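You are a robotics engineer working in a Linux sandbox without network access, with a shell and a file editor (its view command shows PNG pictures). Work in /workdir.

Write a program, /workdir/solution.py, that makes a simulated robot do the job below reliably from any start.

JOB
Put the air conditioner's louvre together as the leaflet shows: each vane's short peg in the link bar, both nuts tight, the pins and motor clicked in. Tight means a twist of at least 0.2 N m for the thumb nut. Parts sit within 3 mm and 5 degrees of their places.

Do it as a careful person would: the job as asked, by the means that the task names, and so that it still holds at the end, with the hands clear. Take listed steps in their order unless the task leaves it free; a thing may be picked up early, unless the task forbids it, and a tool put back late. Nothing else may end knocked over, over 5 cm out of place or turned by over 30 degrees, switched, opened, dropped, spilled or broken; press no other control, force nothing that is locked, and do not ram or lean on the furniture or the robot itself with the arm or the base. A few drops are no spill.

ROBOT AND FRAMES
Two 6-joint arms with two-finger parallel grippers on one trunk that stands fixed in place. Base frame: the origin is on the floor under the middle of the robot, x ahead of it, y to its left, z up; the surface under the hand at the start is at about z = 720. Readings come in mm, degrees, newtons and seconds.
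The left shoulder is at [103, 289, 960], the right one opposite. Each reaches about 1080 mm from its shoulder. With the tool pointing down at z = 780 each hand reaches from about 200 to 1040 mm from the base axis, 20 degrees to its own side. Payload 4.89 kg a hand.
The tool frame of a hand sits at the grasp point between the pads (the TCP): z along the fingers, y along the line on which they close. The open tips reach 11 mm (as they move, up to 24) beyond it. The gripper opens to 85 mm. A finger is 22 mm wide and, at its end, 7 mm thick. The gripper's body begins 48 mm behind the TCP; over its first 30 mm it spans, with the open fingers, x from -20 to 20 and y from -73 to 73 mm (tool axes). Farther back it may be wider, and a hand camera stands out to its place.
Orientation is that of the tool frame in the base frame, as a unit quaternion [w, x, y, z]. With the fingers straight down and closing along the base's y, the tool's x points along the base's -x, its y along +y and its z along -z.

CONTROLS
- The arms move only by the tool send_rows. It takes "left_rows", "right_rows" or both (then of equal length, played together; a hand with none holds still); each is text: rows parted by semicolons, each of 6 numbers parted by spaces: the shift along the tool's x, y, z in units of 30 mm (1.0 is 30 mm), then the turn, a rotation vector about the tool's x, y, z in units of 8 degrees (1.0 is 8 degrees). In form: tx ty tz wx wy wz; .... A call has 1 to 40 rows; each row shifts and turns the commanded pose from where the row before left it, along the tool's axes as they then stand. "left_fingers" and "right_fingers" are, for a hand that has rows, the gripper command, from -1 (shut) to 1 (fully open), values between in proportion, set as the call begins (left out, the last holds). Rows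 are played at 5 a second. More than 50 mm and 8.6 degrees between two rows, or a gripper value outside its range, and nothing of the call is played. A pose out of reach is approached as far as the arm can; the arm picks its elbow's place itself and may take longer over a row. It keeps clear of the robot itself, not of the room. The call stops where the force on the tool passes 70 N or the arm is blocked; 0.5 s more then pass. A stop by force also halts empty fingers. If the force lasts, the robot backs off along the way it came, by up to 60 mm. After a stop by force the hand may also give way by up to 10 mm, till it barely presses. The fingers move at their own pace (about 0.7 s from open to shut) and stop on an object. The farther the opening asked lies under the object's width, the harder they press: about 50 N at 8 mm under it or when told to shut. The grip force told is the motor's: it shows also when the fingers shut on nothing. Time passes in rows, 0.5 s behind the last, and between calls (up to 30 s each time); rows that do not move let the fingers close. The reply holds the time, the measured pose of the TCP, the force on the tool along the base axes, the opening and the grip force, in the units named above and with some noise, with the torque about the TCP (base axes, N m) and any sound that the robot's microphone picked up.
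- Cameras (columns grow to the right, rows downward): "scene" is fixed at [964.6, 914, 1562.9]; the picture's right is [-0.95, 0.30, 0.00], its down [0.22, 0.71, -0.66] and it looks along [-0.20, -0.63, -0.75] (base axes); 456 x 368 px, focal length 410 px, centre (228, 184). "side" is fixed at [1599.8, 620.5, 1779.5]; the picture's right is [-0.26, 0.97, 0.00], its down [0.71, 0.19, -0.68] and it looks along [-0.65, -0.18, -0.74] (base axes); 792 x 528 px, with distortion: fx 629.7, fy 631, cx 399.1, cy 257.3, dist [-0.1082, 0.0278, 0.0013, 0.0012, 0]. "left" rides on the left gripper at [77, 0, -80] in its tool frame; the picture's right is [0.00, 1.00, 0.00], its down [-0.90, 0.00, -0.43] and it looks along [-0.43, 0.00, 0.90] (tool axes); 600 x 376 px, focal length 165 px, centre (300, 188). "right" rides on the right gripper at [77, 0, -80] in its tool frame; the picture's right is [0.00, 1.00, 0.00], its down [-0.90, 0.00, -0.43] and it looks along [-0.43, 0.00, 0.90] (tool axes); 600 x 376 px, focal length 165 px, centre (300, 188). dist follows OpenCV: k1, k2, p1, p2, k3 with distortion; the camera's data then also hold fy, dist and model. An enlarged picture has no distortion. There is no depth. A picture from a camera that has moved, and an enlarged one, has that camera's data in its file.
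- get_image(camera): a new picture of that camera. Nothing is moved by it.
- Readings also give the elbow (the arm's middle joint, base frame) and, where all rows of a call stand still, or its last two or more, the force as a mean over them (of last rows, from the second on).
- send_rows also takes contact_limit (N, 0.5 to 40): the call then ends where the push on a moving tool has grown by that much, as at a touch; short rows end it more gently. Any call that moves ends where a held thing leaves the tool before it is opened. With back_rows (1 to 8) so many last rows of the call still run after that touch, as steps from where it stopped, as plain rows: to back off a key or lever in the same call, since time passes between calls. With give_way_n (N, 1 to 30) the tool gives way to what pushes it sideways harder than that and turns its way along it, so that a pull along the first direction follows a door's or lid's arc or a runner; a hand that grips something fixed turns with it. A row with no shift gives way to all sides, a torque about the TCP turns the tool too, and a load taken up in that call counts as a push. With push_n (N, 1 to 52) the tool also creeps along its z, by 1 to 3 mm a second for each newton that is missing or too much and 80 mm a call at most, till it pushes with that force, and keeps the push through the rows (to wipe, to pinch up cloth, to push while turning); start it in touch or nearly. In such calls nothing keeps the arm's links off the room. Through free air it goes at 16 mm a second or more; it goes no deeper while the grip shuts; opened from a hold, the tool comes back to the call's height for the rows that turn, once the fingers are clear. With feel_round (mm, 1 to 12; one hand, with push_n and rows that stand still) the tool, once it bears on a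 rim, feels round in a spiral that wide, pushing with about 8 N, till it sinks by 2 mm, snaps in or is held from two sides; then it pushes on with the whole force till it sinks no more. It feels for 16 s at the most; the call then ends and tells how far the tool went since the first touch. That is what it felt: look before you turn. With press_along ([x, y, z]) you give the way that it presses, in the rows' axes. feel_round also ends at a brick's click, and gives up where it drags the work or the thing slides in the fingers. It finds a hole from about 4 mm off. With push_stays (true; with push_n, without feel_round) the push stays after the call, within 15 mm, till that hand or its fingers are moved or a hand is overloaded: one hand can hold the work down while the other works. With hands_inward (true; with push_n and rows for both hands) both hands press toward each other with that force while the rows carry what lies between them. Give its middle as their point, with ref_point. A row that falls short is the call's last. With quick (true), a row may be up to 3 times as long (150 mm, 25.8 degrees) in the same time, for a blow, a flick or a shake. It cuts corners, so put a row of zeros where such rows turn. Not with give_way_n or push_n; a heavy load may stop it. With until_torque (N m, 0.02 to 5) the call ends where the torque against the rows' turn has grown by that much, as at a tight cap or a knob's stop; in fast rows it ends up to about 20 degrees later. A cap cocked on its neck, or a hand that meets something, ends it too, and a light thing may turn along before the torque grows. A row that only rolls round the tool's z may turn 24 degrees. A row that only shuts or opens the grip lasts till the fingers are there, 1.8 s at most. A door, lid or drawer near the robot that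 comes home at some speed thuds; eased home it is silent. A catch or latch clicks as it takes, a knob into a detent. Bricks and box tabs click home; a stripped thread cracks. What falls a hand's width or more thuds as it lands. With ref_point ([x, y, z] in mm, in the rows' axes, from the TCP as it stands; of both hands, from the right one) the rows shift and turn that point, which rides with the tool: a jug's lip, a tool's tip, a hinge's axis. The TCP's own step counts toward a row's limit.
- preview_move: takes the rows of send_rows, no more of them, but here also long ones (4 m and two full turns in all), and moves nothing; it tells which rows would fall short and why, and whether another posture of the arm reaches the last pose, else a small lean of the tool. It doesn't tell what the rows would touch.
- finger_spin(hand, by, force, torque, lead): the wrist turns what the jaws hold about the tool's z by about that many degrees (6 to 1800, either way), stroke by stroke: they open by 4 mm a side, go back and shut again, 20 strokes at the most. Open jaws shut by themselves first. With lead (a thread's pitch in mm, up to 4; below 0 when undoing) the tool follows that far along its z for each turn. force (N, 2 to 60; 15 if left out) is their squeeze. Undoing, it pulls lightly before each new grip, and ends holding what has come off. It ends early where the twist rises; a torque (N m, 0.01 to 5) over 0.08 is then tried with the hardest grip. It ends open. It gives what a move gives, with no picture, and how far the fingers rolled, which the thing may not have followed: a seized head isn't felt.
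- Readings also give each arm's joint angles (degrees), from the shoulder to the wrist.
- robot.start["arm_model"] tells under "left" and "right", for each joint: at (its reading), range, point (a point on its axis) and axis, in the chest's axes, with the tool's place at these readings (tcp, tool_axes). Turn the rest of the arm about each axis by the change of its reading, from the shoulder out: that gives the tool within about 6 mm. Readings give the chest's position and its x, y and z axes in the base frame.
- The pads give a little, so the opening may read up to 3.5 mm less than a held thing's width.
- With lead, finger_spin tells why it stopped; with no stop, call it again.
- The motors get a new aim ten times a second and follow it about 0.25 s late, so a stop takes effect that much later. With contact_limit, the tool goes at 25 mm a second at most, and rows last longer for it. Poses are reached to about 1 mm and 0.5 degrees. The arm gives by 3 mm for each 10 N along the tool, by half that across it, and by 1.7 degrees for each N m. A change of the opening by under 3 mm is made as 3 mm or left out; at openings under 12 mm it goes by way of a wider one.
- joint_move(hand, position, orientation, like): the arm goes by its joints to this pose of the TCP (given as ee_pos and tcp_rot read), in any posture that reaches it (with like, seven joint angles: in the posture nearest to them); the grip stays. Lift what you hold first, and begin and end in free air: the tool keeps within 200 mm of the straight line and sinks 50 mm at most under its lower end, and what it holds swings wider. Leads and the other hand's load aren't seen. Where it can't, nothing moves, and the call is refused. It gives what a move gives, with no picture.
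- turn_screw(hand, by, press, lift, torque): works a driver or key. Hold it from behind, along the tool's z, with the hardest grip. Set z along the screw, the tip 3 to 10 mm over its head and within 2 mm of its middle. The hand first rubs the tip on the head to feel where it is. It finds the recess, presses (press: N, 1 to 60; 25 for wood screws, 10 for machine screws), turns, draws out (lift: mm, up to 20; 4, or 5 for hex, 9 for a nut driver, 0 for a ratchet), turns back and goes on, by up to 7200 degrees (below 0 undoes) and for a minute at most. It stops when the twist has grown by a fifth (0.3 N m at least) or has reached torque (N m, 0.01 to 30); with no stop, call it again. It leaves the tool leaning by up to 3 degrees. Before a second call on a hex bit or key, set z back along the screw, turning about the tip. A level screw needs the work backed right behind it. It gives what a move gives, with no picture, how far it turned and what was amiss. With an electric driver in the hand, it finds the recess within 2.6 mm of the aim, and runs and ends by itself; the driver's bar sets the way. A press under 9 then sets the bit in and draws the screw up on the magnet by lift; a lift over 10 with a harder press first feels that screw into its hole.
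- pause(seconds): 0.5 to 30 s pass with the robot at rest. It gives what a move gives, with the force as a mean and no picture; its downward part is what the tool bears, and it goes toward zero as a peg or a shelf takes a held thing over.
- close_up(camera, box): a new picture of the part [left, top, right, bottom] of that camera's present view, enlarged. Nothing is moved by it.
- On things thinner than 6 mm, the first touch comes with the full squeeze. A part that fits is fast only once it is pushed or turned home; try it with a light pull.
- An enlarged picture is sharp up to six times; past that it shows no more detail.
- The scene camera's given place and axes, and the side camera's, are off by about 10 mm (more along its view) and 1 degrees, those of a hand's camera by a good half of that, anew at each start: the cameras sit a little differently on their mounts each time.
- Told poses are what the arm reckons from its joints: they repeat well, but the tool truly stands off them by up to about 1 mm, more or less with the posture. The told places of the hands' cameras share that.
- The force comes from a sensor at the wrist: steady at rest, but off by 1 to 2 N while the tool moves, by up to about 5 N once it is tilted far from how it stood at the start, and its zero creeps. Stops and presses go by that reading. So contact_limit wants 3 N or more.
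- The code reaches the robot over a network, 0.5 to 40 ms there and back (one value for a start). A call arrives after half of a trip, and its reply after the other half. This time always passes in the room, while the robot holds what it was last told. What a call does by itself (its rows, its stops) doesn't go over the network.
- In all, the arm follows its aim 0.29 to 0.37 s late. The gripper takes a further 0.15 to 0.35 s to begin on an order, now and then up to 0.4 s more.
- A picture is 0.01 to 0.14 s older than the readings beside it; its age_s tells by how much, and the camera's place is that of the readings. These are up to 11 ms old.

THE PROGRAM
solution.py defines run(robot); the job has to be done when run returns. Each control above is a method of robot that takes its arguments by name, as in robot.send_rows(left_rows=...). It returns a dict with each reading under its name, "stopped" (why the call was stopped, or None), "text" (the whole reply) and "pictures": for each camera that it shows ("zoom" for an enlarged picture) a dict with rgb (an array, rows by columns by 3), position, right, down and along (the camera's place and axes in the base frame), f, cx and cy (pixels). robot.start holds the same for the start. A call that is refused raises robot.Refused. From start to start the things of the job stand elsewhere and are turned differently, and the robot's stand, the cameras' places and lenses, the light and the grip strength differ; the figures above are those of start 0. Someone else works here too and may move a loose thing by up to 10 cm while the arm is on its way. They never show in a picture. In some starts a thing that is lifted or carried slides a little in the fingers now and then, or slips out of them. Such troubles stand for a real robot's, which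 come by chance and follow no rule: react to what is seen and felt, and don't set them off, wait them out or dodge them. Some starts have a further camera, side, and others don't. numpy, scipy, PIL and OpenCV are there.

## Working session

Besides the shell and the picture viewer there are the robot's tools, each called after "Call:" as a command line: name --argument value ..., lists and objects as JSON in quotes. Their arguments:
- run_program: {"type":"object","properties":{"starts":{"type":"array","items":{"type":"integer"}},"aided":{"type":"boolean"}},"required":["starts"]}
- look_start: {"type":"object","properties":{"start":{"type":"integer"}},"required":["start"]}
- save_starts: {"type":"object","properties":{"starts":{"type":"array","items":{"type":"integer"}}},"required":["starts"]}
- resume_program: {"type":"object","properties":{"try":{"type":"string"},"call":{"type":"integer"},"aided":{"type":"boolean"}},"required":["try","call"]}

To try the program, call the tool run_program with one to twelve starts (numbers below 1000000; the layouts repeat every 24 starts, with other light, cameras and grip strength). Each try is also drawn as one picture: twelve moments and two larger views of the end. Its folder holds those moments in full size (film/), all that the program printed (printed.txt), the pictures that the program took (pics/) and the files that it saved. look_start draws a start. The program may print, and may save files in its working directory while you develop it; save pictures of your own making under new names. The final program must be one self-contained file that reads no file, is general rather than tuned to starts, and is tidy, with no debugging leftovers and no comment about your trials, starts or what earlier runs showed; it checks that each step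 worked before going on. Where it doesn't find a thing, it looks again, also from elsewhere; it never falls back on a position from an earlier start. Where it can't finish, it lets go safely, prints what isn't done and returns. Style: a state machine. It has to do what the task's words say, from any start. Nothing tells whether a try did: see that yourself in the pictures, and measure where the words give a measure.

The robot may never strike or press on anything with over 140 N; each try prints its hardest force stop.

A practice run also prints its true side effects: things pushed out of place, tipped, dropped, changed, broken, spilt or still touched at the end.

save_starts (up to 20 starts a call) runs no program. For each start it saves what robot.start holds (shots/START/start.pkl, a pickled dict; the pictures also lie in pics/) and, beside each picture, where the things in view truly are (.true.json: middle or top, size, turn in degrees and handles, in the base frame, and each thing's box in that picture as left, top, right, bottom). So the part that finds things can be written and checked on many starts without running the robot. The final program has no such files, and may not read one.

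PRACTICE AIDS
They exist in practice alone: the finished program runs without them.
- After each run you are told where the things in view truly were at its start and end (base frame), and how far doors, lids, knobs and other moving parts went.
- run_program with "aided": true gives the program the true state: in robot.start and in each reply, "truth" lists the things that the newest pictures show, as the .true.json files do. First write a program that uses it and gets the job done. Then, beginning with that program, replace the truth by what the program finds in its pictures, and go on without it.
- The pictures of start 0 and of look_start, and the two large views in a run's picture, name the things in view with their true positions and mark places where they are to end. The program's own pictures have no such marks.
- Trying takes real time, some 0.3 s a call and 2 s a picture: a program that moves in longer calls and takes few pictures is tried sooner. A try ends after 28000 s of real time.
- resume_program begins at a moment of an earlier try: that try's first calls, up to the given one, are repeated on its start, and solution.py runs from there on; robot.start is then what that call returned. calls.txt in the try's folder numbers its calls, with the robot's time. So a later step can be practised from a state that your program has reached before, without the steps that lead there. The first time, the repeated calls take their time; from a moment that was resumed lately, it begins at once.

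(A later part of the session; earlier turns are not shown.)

```bash
cd /workdir && cat src/25_models.py && cat dev/nuts.py dev/stat.py l.sh
```

```text
# ---------------------------------------------------------------- the parts

HOLES = 34.0 * np.arange(-3, 4)     # along the frame, from left to right as seen from its front
STUDS = (-137.0, 137.0)
BASE_HEIGHT, POST_HEIGHT, STUD_TOP, RAIL_THICKNESS = 24.0, 124.0, 146.0, 10.0
CHANNEL, CHANNEL_DEPTH, POST_WIDTH = 18.0, 8.0, 34.8
BLADE = (-14.6, 24.1)               # the vane's edges, from its axis toward the short peg
SHANK = 18.8
TRAY_LENGTH, TRAY_WIDTH = 330.0, 250.0


def frame_shape():
    """Origin in the middle hole of the base; y points to the channel at the back."""
    frame = Shape(grain=12)
    base = np.array([[-150, -42, -BASE_HEIGHT], [150, 42, 0]])
    frame.block(*base, 10, bottom=False, solid=False)
    walls = (1, 0, -116), (0, 0, 116), (1, 1, CHANNEL - 7), (0, 1, CHANNEL + 7), (1, 2, -CHANNEL_DEPTH)
    for end, axis, wall in walls:
        piece = base.copy()
        piece[end, axis] = wall
        frame.solid(*piece)
    for x in HOLES:
        frame.ring([x, 0, 0], 3.65, 1, 12, hole=True)
    for side in (-1, 1):
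        y, x = CHANNEL + 7 * side, STUDS[1] * side
        frame.line([-116, y, 0], [116, y, 0], EZ, EZ, 8, -side * EY)
        frame.line([116 * side, CHANNEL - 7, 0], [116 * side, CHANNEL + 7, 0], EZ, EZ, 2.5, -side * EX)
        frame.block([x - 8.8, -POST_WIDTH / 2, 0], [x + 8.8, POST_WIDTH / 2, POST_HEIGHT - 0.5], 8, bottom=False)
        frame.lathe([(POST_HEIGHT, 2.95), (STUD_TOP - 1, 2.95)], 2, (x, 0))
        frame.ring([x, 0, STUD_TOP], 2.0, 1, 8)
    return frame


def link_shape():
    """Origin in the middle hole of the top face."""
    link = Shape()
    link.block([-113, -6, -6], [113, 6, 0], 4)
    for x in HOLES:
        link.ring([x, 0, 0], 3.3, 1, 12, hole=True)
    for x in (-17, 17):
        link.block([x - 3.8, -5.8, 0], [x + 3.8, 5.8, 17.5], 3, bottom=False)
    return link


def rail_shape():
    """Origin under the middle hole."""
    rail = Shape(grain=10)
    rail.block([-148, -17, 0], [148, 17, RAIL_THICKNESS], 6)
    for x in (*HOLES, *STUDS):
        rail.ring([x, 0, RAIL_THICKNESS], 3.7 if x in STUDS else 3.16, 1, 16, hole=True)
    return rail


def vane_shape():
    """Origin under the lower hub; y points to the short peg."""
    vane = Shape(grain=10)
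    vane.lathe([(-16, 2.0), (-13.7, 3.4), (0, 3.4)], 1.5)
    vane.lathe([(0, 7.45), (4.1, 7.45)], 1.5)
    vane.lathe([(4.1, 7.45), (11.7, 3.2)], 2.5)
    vane.lathe([(103.2, 3.6), (109.3, 7.45)], 2.5)
    vane.lathe([(109.3, 7.45), (122, 7.45)], 1.5)
    vane.lathe([(-7, 1.1), (-4.9, 2.45), (1.8, 2.45)], 1.2, (0, CHANNEL))
    vane.ring([0, 0, -16], 2.0, -1, 6)
    vane.ring([0, 0, 0], 7.45, -1, 16)
    vane.ring([0, 0, 122], 7.45, 1, 20)
    vane.solid([-0.3, BLADE[0], 1.8], [0.3, BLADE[1], 111])
    vane.solid([-1.8, BLADE[0] + 7, 4], [1.8, BLADE[1] - 7, 109])
    for y in BLADE:
        vane.line([0, y, 1.8], [0, y, 111], EX, -EX, 5)
        vane.line([0, y, 111], [0, 8 * np.sign(y), 111], EX, -EX, 1.5)
    vane.line([0, BLADE[0], 1.8], [0, -8, 1.8], EX, -EX, 1.5)
    vane.line([0, 8, 1.8], [0, 15, 1.8], EX, -EX, 1.5)
    return vane


def pin_shape(radius, height, rounding, disc=0):
    """A pin, or the motor with the dark disc on its back. Origin under the head."""
    pin = Shape(grain=3)
    pin.lathe([(-SHANK, 1.15), (2.4 - SHANK, 2.88), (0, 2.88)], 1.2)
    pin.lathe([(0, radius), (height - rounding, radius)], 1.2, solid=False)
    pin.rod(0, height, radius)
    pin.ring([0, 0, -SHANK], 1.15, -1, 6)
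    pin.ring([0, 0, 2.4 - SHANK], 2.88, -1, 14, rounding=0.05)
    pin.ring([0, 0, 0], radius, -1, 32)
    pin.ring([0, 0, height], radius, 1, 32, rounding=rounding)
    if disc:
        pin.ring([0, 0, height], disc, 1, 16, hole=True)
    return pin


def nut_shape():
    """Origin under the boss."""
    nut = Shape(grain=3)
    nut.lathe([(0, 7.9), (8, 7.9)], 1.2)
    nut.lathe([(8, 13.7), (20, 13.7)], 1.2)
    for z, radius, up in ((0, 7.9, -1), (8, 13.4, -1), (20, 13.4, 1)):
        nut.ring([0, 0, z], radius, up, 32)
    nut.ring([0, 0, 0], 3.3, -1, 10, hole=True)
    nut.ring([0, 0, 20], 3.1, 1, 10, hole=True)
    return nut


def tray_shape(sockets, radius, height, rests=()):
    """Origin on the table under the middle."""
    tray, half = Shape(grain=20), np.array([TRAY_LENGTH, TRAY_WIDTH, 0]) / 2
    tray.solid(-half, half + 4 * EZ)
    for side, (across, along) in itertools.product((-1, 1), ((EX, EY), (EY, EX))):
        middle, run = half * across * side, half * along
        ends = np.array([middle - run + 1.3 * side * across, middle + run - 3 * side * across + 10 * EZ])
        tray.solid(ends.min(0), ends.max(0))
        for inset in (0, 3):
            top = middle + 10 * EZ - inset * side * across
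            tray.line(top - run + 20 * along, top + run - 20 * along, EZ, EZ, 14)
    for corner in half * grid((-1, 1), (-1, 1), [0]):       # the rim is rounded there
        ends = np.array([corner, corner - 7 * np.sign(corner) + 10 * EZ])
        tray.solid(ends.min(0), ends.max(0))
    for x, y in sockets:
        tray.lathe([(4, radius), (height, radius)], 10, (x, y))
        tray.ring([x, y, height], radius, 1, 8)
        tray.ring([x, y, height], radius * 0.46, 1, 8, hole=True)
    for x in rests:
        tray.block([x - 2, 1, 4], [x + 2, 115, 16], 30, bottom=False)
    return tray


def rod_shape(low, high, radius):
    rod = Shape()
    rod.rod(low, high, radius)
    return rod


class Way:
    """A way for a thing to lie: its rotation, and the turn about the vertical after which it looks alike.

    The paint, a range of warmth (red against blue) and one of brightness, covers the patch or else all of it."""

    def __init__(self, rotation, period, paint, patch=None):
        self.rotation, self.period, self.paint, self.patch = rotation, period, paint, patch


class Kind:
    """What things of one kind have in common.

    The wobble lists the rolls, pitches and yaws by which a thing may be off one of its ways to lie.
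    The lookalikes are poses, from the true one, for which a thing is easily taken; a thing that is
    taken so gets a support within the range of doubt."""

    def __init__(self, name, shape, ways, wobble, lookalikes=(), loose=True, doubt=(0.25, 1.0)):
        self.name, self.shape, self.ways, self.lookalikes, self.loose = name, shape, ways, lookalikes, loose
        self.wobble, self.doubt = grid(*wobble), doubt


class Thing:
    """A thing on the table, and how well the pictures bore its pose out."""

    def __init__(self, kind, pose, support=1.0):
        self.kind, self.pose, self.support = kind, pose, support

    middle = property(lambda self: self.pose(self.kind.shape.bounds[0]))
    body = property(lambda self: (self.kind.shape, self.pose))


def tilted(tilts, paint, patch=None):
    return [Way(turn(EY, tilt), 360 if tilt % 180 else 1, paint, patch) for tilt in tilts]


BLUE, ORANGE, GOLD = ((-1, -0.17), (0, 255)), ((0.42, 1), (0, 255)), ((0.36, 1), (0, 255))
WHITE, GREY = ((-0.15, 0.15), (125, 255)), ((-0.15, 0.16), (0, 255))
SLATE, BLACK = ((-0.16, 0.13), (0, 105)), ((-0.16, 0.13), (0, 66))

YAWING = ([0], [0], np.arange(-6, 6.1, 1.0))
ROCKING, PITCHING = ([0], (-4, 0, 4), (-1, 1)), ([0], (-15, 0, 15), [0])


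def aliases(shifts, turns=(0,)):
    return [Pose([x, y, 0], turn(EZ, yaw)) for x, y in shifts for yaw in turns if x or y or yaw]


PIN_SOCKETS = [*grid((-24.7, 30.3, 85.3), (-34.8, -87.8)), (-74.7, -59.8)]
VANE_SOCKETS, SOCKET_WIDTH = [*grid([60], (-84, -28, 28, 84)), *grid([-40], (-56, 0, 56))], 17.4

PARTS_TRAY = Kind("parts tray", tray_shape(PIN_SOCKETS, 7.45, 24, (-75, 74)), [Way(np.eye(3), 360, GREY)],
                  YAWING, aliases(grid((-55, 0, 55), (-53, 0, 53)), (0, 180)), False)
VANE_TRAY = Kind("vane tray", tray_shape(VANE_SOCKETS, SOCKET_WIDTH / 2, 21), [Way(np.eye(3), 360, GREY)],
                 YAWING, aliases(grid([0], (-56, 0, 56)), (0, 180)), False)
LINK = Kind("link bar", link_shape(), [Way(np.eye(3), 180, ORANGE), Way(turn(EX, 90), 360, ORANGE)],
            ROCKING, aliases(grid(HOLES, [0])))
VANE = Kind("vane", vane_shape(), tilted((90, -90), SLATE), ((-15, 0, 15), (-8, 0, 8), [0]),
            aliases([(0, 0)], range(0, 360, 6)), doubt=(0.4, 0.78))
RAIL = Kind("top rail", rail_shape(), [Way(np.eye(3), 180, WHITE)], ROCKING, aliases(grid(HOLES, [0])))
NUT = Kind("thumb nut", nut_shape(), tilted((0, 45, 90, 135, 180), BLACK), PITCHING)
PIN = Kind("pin", pin_shape(6.9, 11.9, 2.4), tilted((0, 60, 90, 120, 180), BLUE), PITCHING)
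MOTOR = Kind("motor", pin_shape(13.95, 19.2, 2.0, 5.0), tilted((0,), BLACK, rod_shape(17, 19, 5))
             + tilted((60, 90, 120, 180), GOLD, rod_shape(-SHANK, 0, 3)), PITCHING)
PARTS, ROUND = (LINK, VANE, RAIL, NUT, PIN, MOTOR), (NUT, PIN, MOTOR)

RAIL_TOP = POST_HEIGHT + RAIL_THICKNESS
LEAFLET = [(LINK, Pose([0, CHANNEL, -2])),          # the parts in their order, and their places in the frame
           *((VANE, Pose([x, 0, 0])) for x in HOLES),
           (RAIL, Pose([0, 0, POST_HEIGHT])),
           *((NUT, Pose([x, 0, RAIL_TOP])) for x in STUDS),
           *((PIN, Pose([x, 0, RAIL_TOP])) for x in HOLES if x),
           (MOTOR, Pose([0, 0, RAIL_TOP]))]


@functools.lru_cache(None)
def frame_after(steps):
    """The frame with the parts of so many steps in it; link and vanes have play, so their edges are left out."""
    shape = frame_shape()
    for kind, place in LEAFLET[:steps]:
        shape.include(kind.shape, place.p, outlined=kind not in (LINK, VANE))
    return Kind("frame", shape, [Way(np.eye(3), 360, WHITE, frame_shape())], YAWING,
                aliases(grid(HOLES, [0]), (0, 180)), False)
import glob,re,sys
for d in sorted(glob.glob('/workdir/runs/0[3-9]*')):
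    if int(d.split('/')[-1][:3])<int(sys.argv[1]): continue
    try: L=open(d+'/log.txt').read().split('\n')
    except: continue
    for i,l in enumerate(L):
        if '== screw_down' in l:
            o=[]; fr=''
            for k in L[i+1:i+80]:
                m=re.search(r"send_r (\d+) \{'push_n': \d+\} \[(.*?)\] w(\S+).* T(\S+)",k)
                if m: o.append('%.0f/%.1f/%s'%(float(m[2].split()[2])-900,float(m[3])-20,m[4].replace('0.','.')))
                m=re.search(r"send_r 24 .* T(\S+)",k)
                if m: o.append('z'+m[1])
                if "'fingers': -0.59" in k: o.append('|')
                if 'Setback' in k: o.append('FAIL')
                m=re.search(r'fit frame frame q\S+ d \[(.*?)\] \[(.*?)\]',k)
                if m: fr=m[2].split()[2]
                if m or '== plan' in k or '== screw' in k: break
            print(d[-3:],l.split()[0],' '.join(o),'yaw',fr)
import glob,re,sys,collections
rows=[]
for d in sorted(glob.glob('/workdir/runs/0[23]*')):
    if int(d.split('/')[-1][:3])<int(sys.argv[1]): continue
    try: L=open(d+'/log.txt').read().split('\n')
    except: continue
    for i,l in enumerate(L):
        m=re.match(r'\[(\d+)\] pick (\w+) grip(\d) slant (\d+) tips \[(.*?)\] lean (\d+) open (\d+) cost (\d+) \[(.*?)\]',l)
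        if not m or '== take' not in L[i+1]: continue
        kind=None; out='ok'; dev=None
        for k in L[i+2:i+60]:
            mm=re.search(r'fit pick_up (.*?) q',k)
            if mm: kind=mm.group(1)
            mm=re.search(r'fit locate_load .*? q(\S+) d \[(.*?)\] \[(.*?)\]',k)
            if mm and dev is None: dev=[round(float(x)) for x in (mm.group(2)+' '+mm.group(3)).split()]
            if 'Setback' in k: out=k.split('Setback: ')[1][:40]; break
            if '== carry' in k: break
        rows.append((kind,int(m[3]),int(m[4]),[round(float(x),1) for x in m[5].split()],int(m[6]),int(m[7]),int(m[8]),out,dev,d[-12:].replace('start',''),m[1]))
if __name__=='__main__':
    C=collections.defaultdict(collections.Counter)
    for r in rows: C[r[0],r[1]][r[7]]+=1
    for k in sorted(C,key=str): print(k,dict(C[k]))
    if len(sys.argv)>2:
        for r in rows:
            if eval(sys.argv[2]): print(*r[1:])
#!/bin/bash
# l.sh run [from to]: the log without plain moves
d=$(ls -d /workdir/runs/$1* | head -1); [ "$1" = - ] && d=$(ls -d /workdir/runs/* | tail -1)
awk -v a=${2:-0} -v b=${3:-99999} '{n=substr($1,2)+0} n>=a&&n<=b' $d/log.txt | grep -v "^\[[0-9]*\] [lr] send_r [0-9]*  \[[^a-z]*w[^a-z]*$" | grep -v "^\[[0-9]*\] [lr] send_r [0-9]* {'fingers': [-0-9.]*} \[[^a-z]*w[^a-z]*$" | sed "s/  */ /g; s/\[ /[/g; s/(left hand): //; s/(right hand): //; s/the force on the tool changed by as much as.*asked/touch/; s/'contact_limit'/cl/" | cut -c1-${W:-260}
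```

```bash
cd /workdir && W=200 ./l.sh 033_start125 398 424; echo; W=200 ./l.sh 033_start121 521 556; cat dev/lib2.py
```

```text
[399] == check step 10 t1084
[400] fit frame frame q0.88 d [0.11 0.39 0.05] [-0. -0. 0.87]
[400] fit fitted thumb nut q0.92 d [-0.01 -0.92 5.7 ] [-0.77 -0.57 0. ]
[400] == screw_down step 10 t1084
[402] r send_r 10 {cl: 4.0} [617.4 139.8 917.9] w38.3 F [-0.2 0.3 0.6] 
[403] r finger 1 {'hand': 'right', 'by': 1080, 'lead': 1.0, 'torque': 0.06, 'force': 15} [616.2 139.2 915. ] w40.3 F [-1.1 0.4 0.1] fingers rolled: 1080.0 | strokes: 8
[404] r finger 1 {'hand': 'right', 'by': 1080, 'lead': 1.0, 'torque': 0.06, 'force': 15} [616.1 139.2 913.6] w39.6 F [-1.4 -0.7 0.8] fingers rolled: 930.0 | strokes: 6
[405] r finger 1 {'hand': 'right', 'by': 1080, 'lead': 1.0, 'torque': 0.06, 'force': 15} [615.9 139.1 913. ] w38.3 F [-0.9 -0.3 -0.1] STOP t the wrist rose to the torque asked for fingers rolled: 130.
[408] r send_r 17 {'push_n': 25} [616.7 139.4 907.9] w26.8 F [-3.9 -0.4 23.6] T0.10 
[409] r send_r 17 {'push_n': 25} [617.3 139.8 902.8] w26.5 F [-2.1 -1.1 22.9] T0.03 
[413] r send_r 17 {'push_n': 25} [616.9 139.8 901.8] w25.9 F [-0.1 -1.7 25.1] T0.43 
[417] r send_r 17 {'push_n': 25} [617.7 139.5 901.5] w25.6 F [0.1 -0.6 25.4] T0.49 
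[421] r send_r 17 {'push_n': 25} [616.8 138.9 901.8] w25.9 F [-2.9 -4.8 26.9] T0.38 
[424] >>> Setback: the thumb nut did not come tight
[424] == recover step 10 t1306
[424] == plan step 10 t1306
[424] == check step 10 t1306

[523] fit frame frame q0.95 d [-0.29 -0.39 -0.02] [0.03 0. -0.23]
[523] fit fitted thumb nut q0.93 d [0.24 0.57 5.91] [-0.15 0.09 -0. ]
[523] == screw_down step 10 t1371
[525] l send_r 10 {cl: 4.0} [860.5 142.9 916.6] w38.1 F [1.2 0.6 0.2] 
[526] l finger 1 {'hand': 'left', 'by': 1080, 'lead': 1.0, 'torque': 0.06, 'force': 15} [860.1 143.1 914.9] w38.9 F [0.4 0.2 0.4] fingers rolled: 1020.0 | strokes: 7
[527] l finger 1 {'hand': 'left', 'by': 1080, 'lead': 1.0, 'torque': 0.06, 'force': 15} [860.2 143.1 912.2] w38.9 F [1. 0.5 0.3] fingers rolled: 900.0 | strokes: 6
[528] l finger 1 {'hand': 'left', 'by': 1080, 'lead': 1.0, 'torque': 0.06, 'force': 15} [860.5 143.6 911.6] w38.9 F [0.7 0.7 0. ] STOP t the wrist rose to the torque asked for fingers rolled: 204.0 | 
[531] l send_r 17 {'push_n': 25} [860.7 143.6 911.2] w26.3 F [-3.3 1.8 23.8] T0.17 
[532] l send_r 11 {'push_n': 25} [860.9 143.4 911. ] w26.3 F [-4.2 1.4 24.6] T0.20 
[533] l send_r 11 {'push_n': 25} [861. 143.3 910.7] w26.6 F [-3.8 1.4 25.1] T0.24 
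[534] l send_r 11 {'push_n': 25} [861. 143.3 910.3] w26.6 F [-3.5 2.4 24.4] T0.28 
[535] l send_r 11 {'push_n': 25} [861.1 143.2 909.6] w26.6 F [0. -0.6 24. ] T0.30 
[536] l send_r 11 {'push_n': 25} [861. 143.5 908.2] w26.6 F [0.7 -1.1 23.6] T0.24 
[537] l send_r 11 {'push_n': 25} [860.9 143.3 907.1] w26.6 F [-3. -0.4 24.9] T0.16 
[538] l send_r 11 {'push_n': 25} [861. 143.2 905.4] w26.6 F [0. -0.8 24. ] T0.04 
[542] l send_r 17 {'push_n': 25} [861.5 142.4 901.1] w25.9 F [1.1 -2.5 24.9] T0.16 
[546] l send_r 17 {'push_n': 25} [861.1 142.8 901.2] w25.5 F [-0.5 -1.1 24.2] T0.50 
[550] l send_r 17 {'push_n': 25} [860.6 143.4 901.1] w25.5 F [-3.9 -0.3 24.5] T0.52 
[553] >>> Setback: the thumb nut did not come tight
[553] == recover step 10 t1618
[553] == plan step 10 t1618
[553] == check step 10 t1618
[554] fit frame frame q0.76 d [-0.57 0.27 -0.06] [0. 0. -0.45]
[554] fit fitted thumb nut q0.98 d [-0.32 0.8 0.17] [0.4 1.45 0. ]
[554] == screw_down step 10 t1618
[556] l send_r 11 {cl: 4.0} [860.3 143.7 912.2] w37.7 F [0.5 0.9 1.3] 

import pickle,time,os,sys
np.set_printoptions(precision=2,suppress=True,linewidth=170,legacy='1.25')
NFIT=[0]; T0=time.time(); NCALL=[0]; RESUME=None
LOG=open('log.txt','a',buffering=1)
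def log(*a): print('[%d]'%NCALL[0],*a,file=LOG)
_print=print
def print(*a,**k):
    if 'file' in k: return _print(*a,**k)
    log('>>>',*a)
    if not str(a[0]).startswith('Done'): _print('[%d]'%NCALL[0],' '.join(map(str,a))[:150])
KINDS={k.name:k for k in (PARTS_TRAY,VANE_TRAY)+PARTS}; SHAPES={id(k.shape):k.name for k in KINDS.values()}
_call=Arm.call
def _logged(self,control,**k):
    r=_call(self,control,**k); NCALL[0]+=1
    if control!='close_up':
        rows=k.get(self.name+'_rows',''); opts={a.split('_')[-1] if a.endswith('fingers') else a:round(b,2) if isinstance(b,float) else b for a,b in k.items() if not a.endswith('_rows')}
        log(self.name[0],control[:6],rows.count(';')+1,opts or '',self.pose.p,'w%.1f'%self.width,'F',self.read('ft_force'),*(['T%.2f'%self.read('wrist_torque')[2]] if k.get('push_n')==25 or rows.count(';')==23 else []),'STOP '+str(r['stopped'])[11:95] if r.get('stopped') else '',
            ' | '.join(l for l in r['text'].split('\n') if not l.startswith(('left','right','chest','clock','stopped','stops so'))))
    return r
Arm.call=_logged
def overlay(views,bodies,text,name):
    ims=[]
    for v in views:
        im=(255*(v.rgb[:,:,::-1]/255.)**.7).astype(np.uint8)
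        for shape,pose in bodies:
            for r in v.match(shape,pose,0.5):
                ok=r[8]>0.1 and abs(r[6])<0.35+0.8*r[7]
                cv2.circle(im,tuple(int(x) for x in np.round(v.project(r[:3])*8)),7,(0,255,0) if ok else (0,0,255),-1,cv2.LINE_AA,3)
        cv2.putText(im,text,(5,15),0,0.5,(0,255,255),1); ims.append(im)
    os.makedirs('fits',exist_ok=True)
    for i,im in enumerate(ims): cv2.imwrite('fits/%s%s.jpg'%(name,'abcdefgh'[i] if len(ims)>1 else ''),im)
def report(who,shape,start,views,anchor,pose,q):
    a=anchor or start; tw=Pose().twist_to(a.inverse()@pose@start.inverse()@a); name='%04d'%NCALL[0]+'_'+who[:9]
    log('   fit',who,SHAPES.get(id(shape),'frame'),'q%.2f'%q,'d',tw[:3],np.degrees(tw[3:])); overlay(views,[(shape,pose)],'%s %.2f'%(name,q),name)
_fit,_track=fit,track
def fit(shape,start,views,reaches,slack,anchor=None):
    pose,q=_fit(shape,start,views,reaches,slack,anchor); who=sys._getframe(1).f_code.co_name
    if who in('pick_up','hand_over','remeasure') and len(views)==1: report(who,shape,start,views,anchor,pose,q)
    if who=='calibrate': log('calibrated %.2f'%q)
    return pose,q
def track(shape,start,views,slack,anchor,turns,shifts):
    pose,q=_track(shape,start,views,slack,anchor,turns,shifts); who=sys._getframe(1).f_code.co_name.replace("measure_",""); (len(views)==1 or start.gap_to(pose)[0]>2) and report(who,shape,start,views,anchor,pose,q); return pose,q
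def desc(k,g): return 'grip%d slant %d tips %s'%(GRIPS[k].index(g.grip),angle_between(g.pose.z,-EZ),np.round(g.tips,1))
def brief(T): return '; '.join('%s %d,%d,%d/%d q%d'%(t.kind.name.split()[-1],*t.middle,angle_between(t.pose.z,EZ),100*t.support) for t in T)
VIEWS=[]; _view_of,_survey,_inspect,_best_pick=Cell.view_of,Cell.survey,Cell.inspect,best_pick
def view_of(s,*a,**k): VIEWS.append(_view_of(s,*a,**k)); del VIEWS[:-8]; return VIEWS[-1]
def keep(name,V): pickle.dump([dict(rgb=v.rgb,f=v.f,cx=v.centre[0]+.5,cy=v.centre[1]+.5,cam=(v.camera.p,v.camera.R),tool=(v.tool.p,v.tool.R),w=50) for v in V],open(name,'wb'))
def survey(s):
    try: _survey(s)
    finally: keep('survey_%d.pkl'%NCALL[0],VIEWS)
    log('survey frame',s.frame.pose.p,'%.1f'%bearing(s.frame.pose.x),brief([s.frame,*s.trays,*s.parts]))
def inspect(s,t,k):
    P=_inspect(s,t,k); log('inspected',t,brief(P)); n='%04d_inspect'%NCALL[0]; overlay(VIEWS[-2:],[p.body for p in s.parts],n,n); return P
def best_pick(c,T,target):
    t=time.process_time(); p=_best_pick(c,T,target)
    log('pick',*((p.arm.name,desc(p.thing.kind,p.grasp),'lean %d'%angle_between((p.thing.pose@p.grasp.pose).z,-EZ),'open',p.opening,'cost %.0f'%p.cost,p.thing.middle) if p else ['none']),'cpu %.1f'%(time.process_time()-t)); return p
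Cell.view_of,Cell.survey,Cell.inspect=view_of,survey,inspect
def store(j,name):
    c=j.cell; T=lambda L:[(t.kind.name,t.pose.p,t.pose.R,t.support) for t in L if t]; os.makedirs('states',exist_ok=True)
    pickle.dump(dict(call=NCALL[0],state=name,frame=T([c.frame]),trays=T(c.trays),parts=T(c.parts),steps=c.steps_done,surveys=c.surveys,shift=c.shifts,tried=[(p.p,p.R) for p in c.tried],
        job=dict(to_fit=j.to_fit,inserted=j.inserted,securings=j.securings,is_tight=j.is_tight,troubles=j.troubles,fumbles=j.fumbles,has_searched=j.has_searched,last_seen=j.last_seen),
        arms=[((a.mount.p,a.mount.R),a.load and (a.load.name,GRIPS[a.load].index(a.grasp.grip),a.grasp.pose.p,a.grasp.pose.R),a.asked) for a in c.arms]),open('states/%d.pkl'%NCALL[0],'wb'))
def restore(j,path):
    c=j.cell; d=pickle.load(open(path,'rb')); K={**KINDS,'frame':frame_after(d['steps'])}; T=lambda L:[Thing(K[a],Pose(p,R),s) for a,p,R,s in L]
    NCALL[0]=d['call']; c.frame=(T(d['frame'])+[None])[0]; c.trays=T(d['trays']); c.parts=T(d['parts']); c.steps_done=d['steps']; c.surveys=d['surveys']; c.shifts=d['shift'] if isinstance(d['shift'],dict) else {'frame':d['shift']}; c.tried=[Pose(*p) for p in d['tried']]
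    if c.trays: c.surroundings[1:]=[(BACKGROUND,c.far_side())]
    j.__dict__.update(d['job'])
    for a,(m,l,w) in zip(c.arms,d['arms']):
        a.mount=Pose(*m); a.asked=w; a.is_calibrated=True
        if l: a.load=KINDS[l[0]]; a.grasp=Grasp(GRIPS[a.load][l[1]],Pose(l[2],l[3]))
    return d['state']
_measure_swings=measure_swings
def measure_swings(c):
    r=_measure_swings(c); print('swings',*('%.1f'%r[x] for x in HOLES)); return r
class Halt(Exception): pass
STOP=lambda j,name: False
PREP=lambda j: None
def _wrap(name):
    f=getattr(Job,name)
    def g(s):
        if name=='calibrate' and RESUME and not NCALL[0]:
            st=restore(s,'/workdir/runs/'+RESUME); return PREP(s) or getattr(s,st)
        a=s.holder; log('==',name,'step',s.cell.steps_done,'t%.0f'%s.cell.arms[0].readings['clock'],*([a.name,desc(a.load,a.grasp)] if a else []))
        if name in('review','plan','carry','check','survey','recover'): store(s,name)
        if STOP(s,name): raise Halt()
        return f(s)
    setattr(Job,name,g)
for _n in [n for n,f in vars(Job).items() if callable(f) and n not in('run','__init__')]: _wrap(_n)
def run(robot):
    try: Job(robot).run()
    except Halt: pass
    except Exception as e:
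        import traceback; tb=traceback.extract_tb(e.__traceback__); m=('CRASH',repr(e),' < '.join(f'{f.name}:{f.lineno}' for f in tb[::-1][:7])); _print(*m); log(*m)
    finally: log('wall %.0f cpu %.0f'%(time.time()-T0,time.process_time()))
_fit2=fit
def fit(shape,start,views,reaches,slack,anchor=None):
    pose,q=_fit(shape,start,views,reaches,slack,anchor); f=sys._getframe(1); who=f.f_code.co_name
    if who in('pick_up','hand_over','remeasure') and len(views)==1: report(who,shape,start,views,anchor,pose,q)
    if who=='calibrate': log('calibrated %.2f'%q)
    if who=='<genexpr>' and slack is ON_PIVOTS:
        fl=f.f_back.f_locals if 'target' in f.f_back.f_locals else f.f_locals; t=fl['target']; SW.append((q,bearing(pose.x@t.R)))
        if len(SW)==7: log('   swing x',fl.get('x'),'eye',t.local(views[0].camera.p),'q%.2f %.1f'%max(SW)); SW.clear()
    return pose,q
SW=[]
```

```bash
cd /workdir && grep -E "^\[(40[5-9]|41[0-9])\]" runs/033_start125*/log.txt | cut -c1-150; sed -n 405,414p runs/033_start125*/calls.txt | cut -c1-250
```

```text
[405] r finger 1 {'hand': 'right', 'by': 1080, 'lead': 1.0, 'torque': 0.06, 'force': 15} [615.9 139.1 913. ] w38.3 F [-0.9 -0.3 -0.1] STOP t the wrist
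[406] r send_r 24  [615.9 138.8 912.7] w38.3 F [-0.7  0.3  0. ] T0.00  
[407] r send_r 4 {'fingers': -0.59} [615.9 139.2 912.8] w26.8 F [-1.2  2.9 -0.2]  
[408] r send_r 17 {'push_n': 25} [616.7 139.4 907.9] w26.8 F [-3.9 -0.4 23.6] T0.10  
[409] r send_r 17 {'push_n': 25} [617.3 139.8 902.8] w26.5 F [-2.1 -1.1 22.9] T0.03  
[410] r send_r 4 {'fingers': -0.19} [617.3 139.7 902.9] w35.3 F [-0.9  0.1 -0.1]  
[411] r send_r 3  [616.5 139.6 901.1] w35.3 F [1.6 1.  3.1]  
[412] r send_r 4 {'fingers': -0.59} [616.1 139.5 902. ] w26.5 F [-0.5  1.3  5.2]  
[413] r send_r 17 {'push_n': 25} [616.9 139.8 901.8] w25.9 F [-0.1 -1.7 25.1] T0.43  
[414] r send_r 4 {'fingers': -0.2} [617.  139.8 901.9] w33.7 F [ 0.1 -0.4 -0.8]  
[415] r send_r 3  [617.4 139.2 901. ] w34.0 F [2.4 1.9 5.5]  
[416] r send_r 4 {'fingers': -0.59} [616.7 139.2 902.2] w25.9 F [2.5 1.1 5.1]  
[417] r send_r 17 {'push_n': 25} [617.7 139.5 901.5] w25.6 F [ 0.1 -0.6 25.4] T0.49  
[418] r send_r 4 {'fingers': -0.21} [617.7 139.5 901.5] w33.7 F [-0.8  0.6  0.3]  
[419] r send_r 3  [617.  139.1 901.1] w33.7 F [1.2 0.4 4. ]  
405 1256.2 s finger_spin
406 1261.6 s send_rows
407 1263.6 s send_rows
408 1267.7 s send_rows
409 1271.7 s send_rows
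410 1273.9 s send_rows
411 1275.1 s send_rows
412 1277.6 s send_rows
413 1281.7 s send_rows
414 1283.9 s send_rows
```

```bash
cd /workdir && cat src/55_cell.py src/10_geometry.py
```

```text
# ---------------------------------------------------------------- the work place

RASTER = ((420, -280), (720, -260), (420, 60), (720, 100), (990, 200), (1000, 560), (720, 470), (440, 420))
PARKED = np.array([-28.0, -19.0, 127.0, 108.0, 90.0])
FURNITURE = Shape(grain=500)
FURNITURE.solid([0, -1500, TABLE - 100], [2000, 1500, TABLE])
FURNITURE.solid([540, -1500, 1410], [2000, 1500, 1500])
BACKGROUND = Shape(grain=100)       # the room that is left to the leaflet, behind the trays
for depth, height in ((60, 110), (110, 200), (160, 270)):
    BACKGROUND.solid([depth, -420, 0], [600, 420, height])


def is_over(tray, place, margin=0.0):
    return np.all(np.abs(tray.pose.local(place)[:2]) < np.array([TRAY_LENGTH, TRAY_WIDTH]) / 2 + margin)


class Cell:
    """The two arms, and what they know of the things on the table."""

    def __init__(self, robot):
        readings = dict(robot.start)
        self.arms = Arm(robot, "left", readings), Arm(robot, "right", readings)
        self.frame, self.trays = None, []
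        self.is_frame_lost = False
        self.parts = []             # the loose parts on the table
        self.steps_done = 0
        self.shifts = {}            # how far the robot has slid the frame and the vane tray, by their names
        self.surroundings = [(FURNITURE, Pose())]
        self.surveys = 0
        self.tried = []             # poses of the tool that have not worked

    def other(self, arm):
        return self.arms[arm is self.arms[0]]

    def nearest_arm(self, place):
        return min(self.arms, key=lambda arm: np.linalg.norm(place - arm.base))

    def all_of(self, kind):
        return [part for part in self.parts if part.kind is kind]

    def missing(self, kind):
        """How many parts of that kind have to be lying on the table."""
        return [step[0] for step in LEAFLET[self.steps_done:]].count(kind) - [arm.load for arm in self.arms].count(kind)

    def screens(self):
        return [self.frame.body] if self.frame else []

    def bodies(self, without=None):
        things = [thing for thing in (self.frame, *self.trays, *self.parts) if thing and thing is not without]
        return [thing.body for thing in things] + self.surroundings

    def assembly(self):
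        """The bare frame and each of the parts in it, as bodies of their own."""
        return [(frame_after(0).shape, self.frame.pose),
                *((kind.shape, self.frame.pose @ place) for kind, place in LEAFLET[:self.steps_done])]

    def displaced(self):
        """The things that the robot has slid far from their places, the latest first."""
        things = {thing.kind.name: thing for thing in (self.frame, *self.trays) if thing}
        return [things[name] for name in reversed(self.shifts) if np.linalg.norm(self.shifts[name]) > 25]

    def is_near_tray(self, part, margin):
        return any(is_over(tray, part.middle, margin) for tray in self.trays)

    def way_inward(self, places):
        """The shift that takes these places well away from the table's edge, which runs just before the trays."""
        tray, away = min(self.trays, key=lambda tray: np.linalg.norm(tray.pose.p - places[0])), self.far_side().x
        front = (tray.pose.p - self.shifts.get(tray.kind.name, 0)) @ away - TRAY_LENGTH / 2
        return np.clip(front + 50 - (places @ away).min(), 0, 120) * away

    def tick_off(self):
        self.steps_done += 1
        self.frame.kind = frame_after(self.steps_done)

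    def tries_near(self, tool):
        """How many failed tries were much like this pose of the tool; one from another side counts for a third."""
        return sum(1 if angle_between(tool.z, other.z) < 10 and abs(tool.y @ other.y) > 0.95 else 1 / 3
                   for other in self.tried if np.linalg.norm(tool.p - other.p) < 20)

    # moving

    def clearance(self, arm, joints, alone=False):
        balls = arm.balls(joints)
        gap = gap_to_shapes(balls, self.bodies())
        other = self.other(arm)
        return gap if alone else min(gap, gap_between(balls, other.balls(other.joints)))

    def go(self, arm, joints, width=None):
        way = route(arm, joints, functools.partial(self.clearance, arm))
        if way is None:
            raise Setback(f"the {arm.name} arm has no clear way")
        stopped = arm.follow(way, 1 if way else 4, width=width)
        if stopped or arm.pose.gap_to(arm.posture(joints)[0])[0] > 8:
            raise Setback(f"the {arm.name} arm did not arrive: {stopped or 'it fell short'}")

    def park(self, arm):
        if np.abs(arm.joints[:5] - PARKED).max() > 3:
            self.go(arm, np.r_[PARKED, np.clip(arm.joints[5], -160, 160)])

    def travel(self, arm, pose, width=None):
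        """Takes the tool to that pose, after getting an empty other hand out of the way."""
        joints = arm.solve(pose)
        if joints is None:
            raise Setback(f"the {arm.name} arm does not reach")
        if self.other(arm).load is None:
            self.park(self.other(arm))
        self.go(arm, joints, width)

    # looking

    def vantage(self, arm, target, distance, earlier=None, side=EZ):
        """A tool pose from which the camera sees the target: from that side, or 30 degrees off an earlier view."""
        options = []
        for lean, camera_bearing in itertools.product((-25, -12, 0, 12, 25, 38), range(self.surveys * 7 % 20, 360, 20)):
            pose = viewpoint(target, camera_bearing, distance, lean, 16)
            joints, eye = arm.solve(pose), pose(CAMERA_MOUNT.p)
            if joints is not None:
                cost = angle_between(eye - target, side)
                if earlier:
                    cost = 0.3 * cost + abs(angle_between(eye - target, earlier.camera.p - target) - 30)
                cost += 30 * any(shape.hides(at.local(eye), at.local(target[None] + 30 * EZ), 12)[0]
                                 for shape, at in self.screens())
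                options.append((cost + 0.06 * np.abs(joints - arm.joints).max(), joints, pose))
        for _, joints, pose in sorted(options, key=lambda option: option[0]):
            if self.clearance(arm, joints, alone=True) > ROOM:
                return pose
        raise Setback("there is no place to look from")

    def view_of(self, arm, target, radius, distance, earlier=None, side=EZ):
        self.travel(arm, self.vantage(arm, target, distance, earlier, side))
        camera = arm.pose @ arm.mount
        return arm.look_at(target + radius * np.array([camera.y, -camera.y]), self.screens())

    def pair_of_views(self, target, radius, distance):
        arm = self.nearest_arm(target)
        first = self.view_of(arm, target, radius, distance)
        return [first, self.view_of(arm, target, radius, distance, first)]

    def find_frame(self):
        """Looks for the frame round the place where it was."""
        self.surveys += 1
        views = self.pair_of_views(self.frame.middle, 240, 400)
        for view in views:
            view.screens[1:] = []
        frame = shoved(self.frame, views)
        if frame.support < DOUBTFUL:
            raise Setback("the frame is not in sight")
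        self.frame, self.is_frame_lost = frame, False

    def survey(self):
        """Looks over the whole table, each time from other places."""
        side = -1 if self.surveys % 3 == 2 and not self.frame else 1
        places = [np.array([x, side * y, PLAN_LEVEL]) + 45 * heading(140 * self.surveys) * min(self.surveys, 1)
                  for x, y in RASTER]
        self.surveys += 1
        self.take_stock([self.view_of(self.nearest_arm(place), place, 225, 400) for place in places], [720, 130 * side])

    def take_stock(self, views, middle, size=(1000, 1250)):
        """Finds the frame, the trays and the loose parts in views of the whole table."""
        for view in views:
            view.screens[1:] = []
        kinds = frame_after(self.steps_done), PARTS_TRAY, VANE_TRAY
        found = guesses(dict.fromkeys(kinds[bool(self.frame):], 5), plan_view(views, middle, size, 2.5), views)
        if self.frame:
            found += [shoved(self.frame, views), *(refit(tray.kind, tray.pose, views) for tray in self.trays)]
        surest = {thing.kind: thing for thing in reversed(distinct(found, views))}
        if len(surest) < len(kinds):
            raise Setback("the frame and its two trays are not all in sight")
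        self.frame, *self.trays = (surest[kind] for kind in kinds)
        self.is_frame_lost, self.surroundings[1:] = False, [(BACKGROUND, self.far_side())]
        for view in views:
            view.screens[1:] = self.screens()
        kinds = {kind: 4 * self.missing(kind) + 4 for kind in PARTS if self.missing(kind)}
        found = guesses(kinds, plan_view(views, middle, size, 1.5), views)
        self.note(distinct(found + [refit(part.kind, part.pose, views) for part in self.parts], views))

    def far_side(self):
        """A pose on the line behind the trays, with x pointing away from the robot."""
        trays = [tray.pose for tray in self.trays]
        middle = (trays[0].p + trays[1].p) / 2
        away = unit(sum(tray.x * np.sign(tray.x @ middle) for tray in trays))
        depth = max((tray.p - middle) @ away for tray in trays) + TRAY_LENGTH / 2
        return Pose(middle + depth * away, axes_from(EZ, np.cross(EZ, away)))

    def note(self, parts):
        """Takes the surest of these as the parts on the table, no more of each kind than there are."""
        parts = [part for part in parts if gap_to_shapes(np.r_[part.middle, 0][None], self.surroundings[1:]) > 0]
        self.parts = [part for kind in PARTS
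                      for part in [part for part in parts if part.kind is kind][:self.missing(kind)]]

    def inspect(self, target, kind):
        """Looks closely from two sides for a part of that kind; gives those that are seen whole there."""
        radius = max(100, kind.shape.bounds[1] + 25)
        views = self.pair_of_views(target, radius, 170 + radius)

        def shown(thing):
            places = thing.pose(evenly(thing.kind.shape.balls[:, :3], 30))
            return min(view.shows(places, thing.body).mean() for view in views)

        for thing in (self.frame, *self.trays):
            remeasure(thing, views)
        kinds = {other: 2 * self.missing(other) + (8 if other is kind else 2) for other in PARTS if self.missing(other)}
        plans = [plan_view([view], target, [2.8 * radius] * 2, radius / 125) for view in views]
        found = [part for plan in plans for part in guesses(kinds, plan, views)]
        found += [refit(part.kind, part.pose, views) for part in self.parts if shown(part) > 0.3]
        whole = [part for part in found if shown(part) > 0.7]
        for part in found:
            part.support *= 1 if part in whole else 0.7
        self.note(distinct(found + [part for part in self.parts if shown(part) <= 0.7], views))
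        return [part for part in whole if part in self.all_of(kind)]

    def hiding_places(self, near):
        """Places from which all of the trays, the frame and the table round them are seen; the nearest first."""
        spots = [*(tray.pose(spot) for tray in self.trays for spot in grid((-125, 0, 125), (-85, 85), [0])),
                 *self.frame.pose(grid((-90, 90), (-60, 60), [0]))]
        return sorted((np.r_[spot[:2], PLAN_LEVEL] for spot in spots), key=lambda spot: np.linalg.norm(spot - near))


# ---------------------------------------------------------------- geometry

EX, EY, EZ = np.eye(3)


def unit(v):
    v = np.asarray(v, float)
    return v / np.maximum(np.linalg.norm(v, axis=-1, keepdims=True), 1e-12)


def turn(axis, degrees):
    return Rotation.from_rotvec(unit(axis) * np.radians(degrees)).as_matrix()


def heading(degrees):
    return np.array([np.cos(np.radians(degrees)), np.sin(np.radians(degrees)), 0.0])


def bearing(v):
    return float(np.degrees(np.arctan2(v[1], v[0])))


def angle_between(a, b):
    return float(np.degrees(np.arccos(np.clip(unit(a) @ unit(b), -1, 1))))


def axes_from(z, y):
    """The rotation whose z axis is z and whose y axis is as near to y as can be."""
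    z = unit(z)
    x = np.cross(y, z)
    if np.linalg.norm(x) < 1e-6:
        x = np.cross(np.roll(z, 1) + EX, z)
    x = unit(x)
    return np.column_stack([x, np.cross(z, x), z])


def evenly(rows, most):
    return rows[np.linspace(0, len(rows) - 1, min(len(rows), most)).astype(int)]


def grid(*steps):
    return np.array(list(itertools.product(*steps)), float)


class Pose:
    """A rigid transform: position p in mm and rotation matrix R."""

    def __init__(self, p=(0, 0, 0), R=None):
        self.p = np.array(p, float)
        self.R = np.eye(3) if R is None else np.array(R, float)

    x = property(lambda self: self.R[:, 0])
    y = property(lambda self: self.R[:, 1])
    z = property(lambda self: self.R[:, 2])

    def __matmul__(self, other):
        return Pose(self(other.p), self.R @ other.R)

    def __call__(self, points):
        return np.asarray(points, float) @ self.R.T + self.p

    def local(self, points):
        return (np.asarray(points, float) - self.p) @ self.R

    def inverse(self):
        return Pose(-self.p @ self.R, self.R.T)

    def shifted(self, by):
        return Pose(self.p + by, self.R)

    def nudged(self, twist):
        """Shifted and turned along its own axes (mm, radians)."""
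        return self @ Pose(twist[:3], Rotation.from_rotvec(twist[3:]).as_matrix())

    def twist_to(self, other):
        step = self.inverse() @ other
        return np.r_[step.p, Rotation.from_matrix(step.R).as_rotvec()]

    def gap_to(self, other):
        """Distance in mm and angle in degrees."""
        twist = self.twist_to(other)
        return np.linalg.norm(twist[:3]), np.degrees(np.linalg.norm(twist[3:]))

    def toward(self, other, share):
        return self.nudged(self.twist_to(other) * share)


def pointing_down(position, camera_bearing):
    """A tool pose with the fingers straight down and the camera toward that bearing."""
    return Pose(position, axes_from(-EZ, heading(camera_bearing - 90)))
```

```bash
cd /workdir && grep -E "^\[(42[0-4]|42[5-9]|43[0-9])\]" runs/033_start125*/log.txt | grep send_r | cut -c1-130; echo; grep -E "^\[(53[7-9]|54[0-2])\]" runs/033_start121*/log.txt | cut -c1-130; echo; grep -A5 "push_n': 51" runs/033_start121*/log.txt | head -14 | cut -c1-130; echo;  grep -E "^\[(37[89]|38[0-5])\]" runs/033_start122*/log.txt | cut -c1-130
```

```text
[420] r send_r 4 {'fingers': -0.59} [616.5 138.9 902. ] w25.6 F [-1.8 -1.2  5.8]  
[421] r send_r 17 {'push_n': 25} [616.8 138.9 901.8] w25.9 F [-2.9 -4.8 26.9] T0.38  
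[422] r send_r 4 {'fingers': -0.2} [616.8 138.9 901.9] w34.4 F [-0.6 -0.2  0. ]  
[423] r send_r 3  [617.2 138.8 900.7] w34.7 F [ 1.5 -0.4  3.6]  
[424] r send_r 5  [616.1 138.2 943.5] w34.4 F [ 0.1 -0.4 -0.6]  
[426] r send_r 13 {'fingers': -0.12} [614.8 138.9 943.5] w37.6 F [-0.2 -0.1 -0.1]  
[427] r send_r 11 {'contact_limit': 4.0} [615.1 138.6 914. ] w37.6 F [-0.2 -0.4  0.2]  
[429] r send_r 24  [615.4 138.5 914.3] w40.9 F [-0.7  0.3  0.4] T0.02  
[430] r send_r 4 {'fingers': -0.59} [615.4 138.6 914.3] w25.9 F [-0.8  1.1 -0.2]  
[431] r send_r 17 {'push_n': 25} [615.5 138.7 914. ] w25.9 F [-5.9 -4.5 25.3] T0.37  
[432] r send_r 4 {'fingers': -0.2} [615.4 138.6 914. ] w34.0 F [-1.3 -0.1 -1. ]  
[433] r send_r 1  [615.7 139.  901.1] w34.0 F [-1.3 -0.9  5.9]  
[434] r send_r 5  [615.7 138.5 944. ] w34.0 F [ 0.2  0.4 -0.6]  
[436] r send_r 17  [ 552.3 -443.6  903.4] w34.0 F [-1.7 -1.1 -1.2]  
[438] r send_r 5  [ 473.1 -451.3  914.8] w34.0 F [-0.2  0.2  0.1]  

[537] l send_r 11 {'push_n': 25} [860.9 143.3 907.1] w26.6 F [-3.  -0.4 24.9] T0.16  
[538] l send_r 11 {'push_n': 25} [861.  143.2 905.4] w26.6 F [ 0.  -0.8 24. ] T0.04  
[539] l send_r 4 {'fingers': -0.19} [861.  143.2 905.4] w35.1 F [0.8 0.8 0.6]  
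[540] l send_r 2  [861.1 143.5 898.5] w35.5 F [ 0.7 -1.1  5.4]  
[541] l send_r 4 {'fingers': -0.59} [861.1 143.2 901.6] w26.6 F [ 2.6 -1.7  7.3]  
[542] l send_r 17 {'push_n': 25} [861.5 142.4 901.1] w25.9 F [ 1.1 -2.5 24.9] T0.16  

[606] l send_r 6 {'push_n': 51} [688.  309.3 912.7] w0.0 F [-11.3   1.8  52.8]  
[607] l send_r 2  [688.  309.5 912.9] w0.0 F [-6.  2. 30.]  
[608] l send_r 1 {'fingers': -0.06} [688.  308.9 919.2] w40.0 F [0.7 0.8 0.9]  
[608] == check step 11 t1741
[609]    fit frame frame q0.82 d [ 0.19 -0.05 -0.12] [ 0.01  0.   -0.01]
[609]    fit fitted pin q0.98 d [-0.83 -0.22  1.63] [-0.23  0.66 -0.  ]
--
[656] l send_r 6 {'push_n': 51} [713.  285.4 912.7] w0.0 F [-9.9  2.8 50.7]  
[657] l send_r 2  [713.  285.4 912.9] w0.0 F [-6.2  2.5 30.7]  
[658] l send_r 1 {'fingers': -0.06} [712.7 285.4 919.2] w40.0 F [0.6 0.8 1. ]  
[658] == check step 12 t1837
[659]    fit frame frame q0.95 d [-0.41  0.31  0.29] [ 0.01 -0.    0.01]
[659]    fit fitted pin q0.98 d [-0.94 -0.05  1.57] [-0.34  0.59 -0.  ]
--

[378] l send_r 4 {'fingers': -0.59} [639.5 278.8 912.3] w25.5 F [-1.  -0.5  3.6]  
[379] l send_r 17 {'push_n': 25} [640.  278.7 910.6] w26.5 F [-3.8  1.8 25.2] T0.40  
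[380] l send_r 4 {'fingers': -0.19} [640.6 279.1 910.4] w35.4 F [-0.2 -0.3  1.2]  
[381] l send_r 1  [638.8 278.6 901. ] w35.4 F [ 0.1 -0.4  0.7]  
[382] l send_r 5  [639.2 279.  945.8] w35.4 F [-0.5 -0.5 -0.1]  
[382] == check step 9 t1051
[383]    fit frame frame q0.83 d [-0.83  0.74  0.67] [-0.    0.   -0.25]
[383]    fit fitted thumb nut q0.94 d [-0.01 -0.89 -0.44] [ 0.26 -1.16  0.  ]
[383] >>> Done: thumb nut (10 of 18)
[383] == plan step 10 t1051
[383] == choose step 10 t1051
[384] l send_r 12  [362.   -9.4 911.5] w35.4 F [-0.1 -0.4  0.9]  
```

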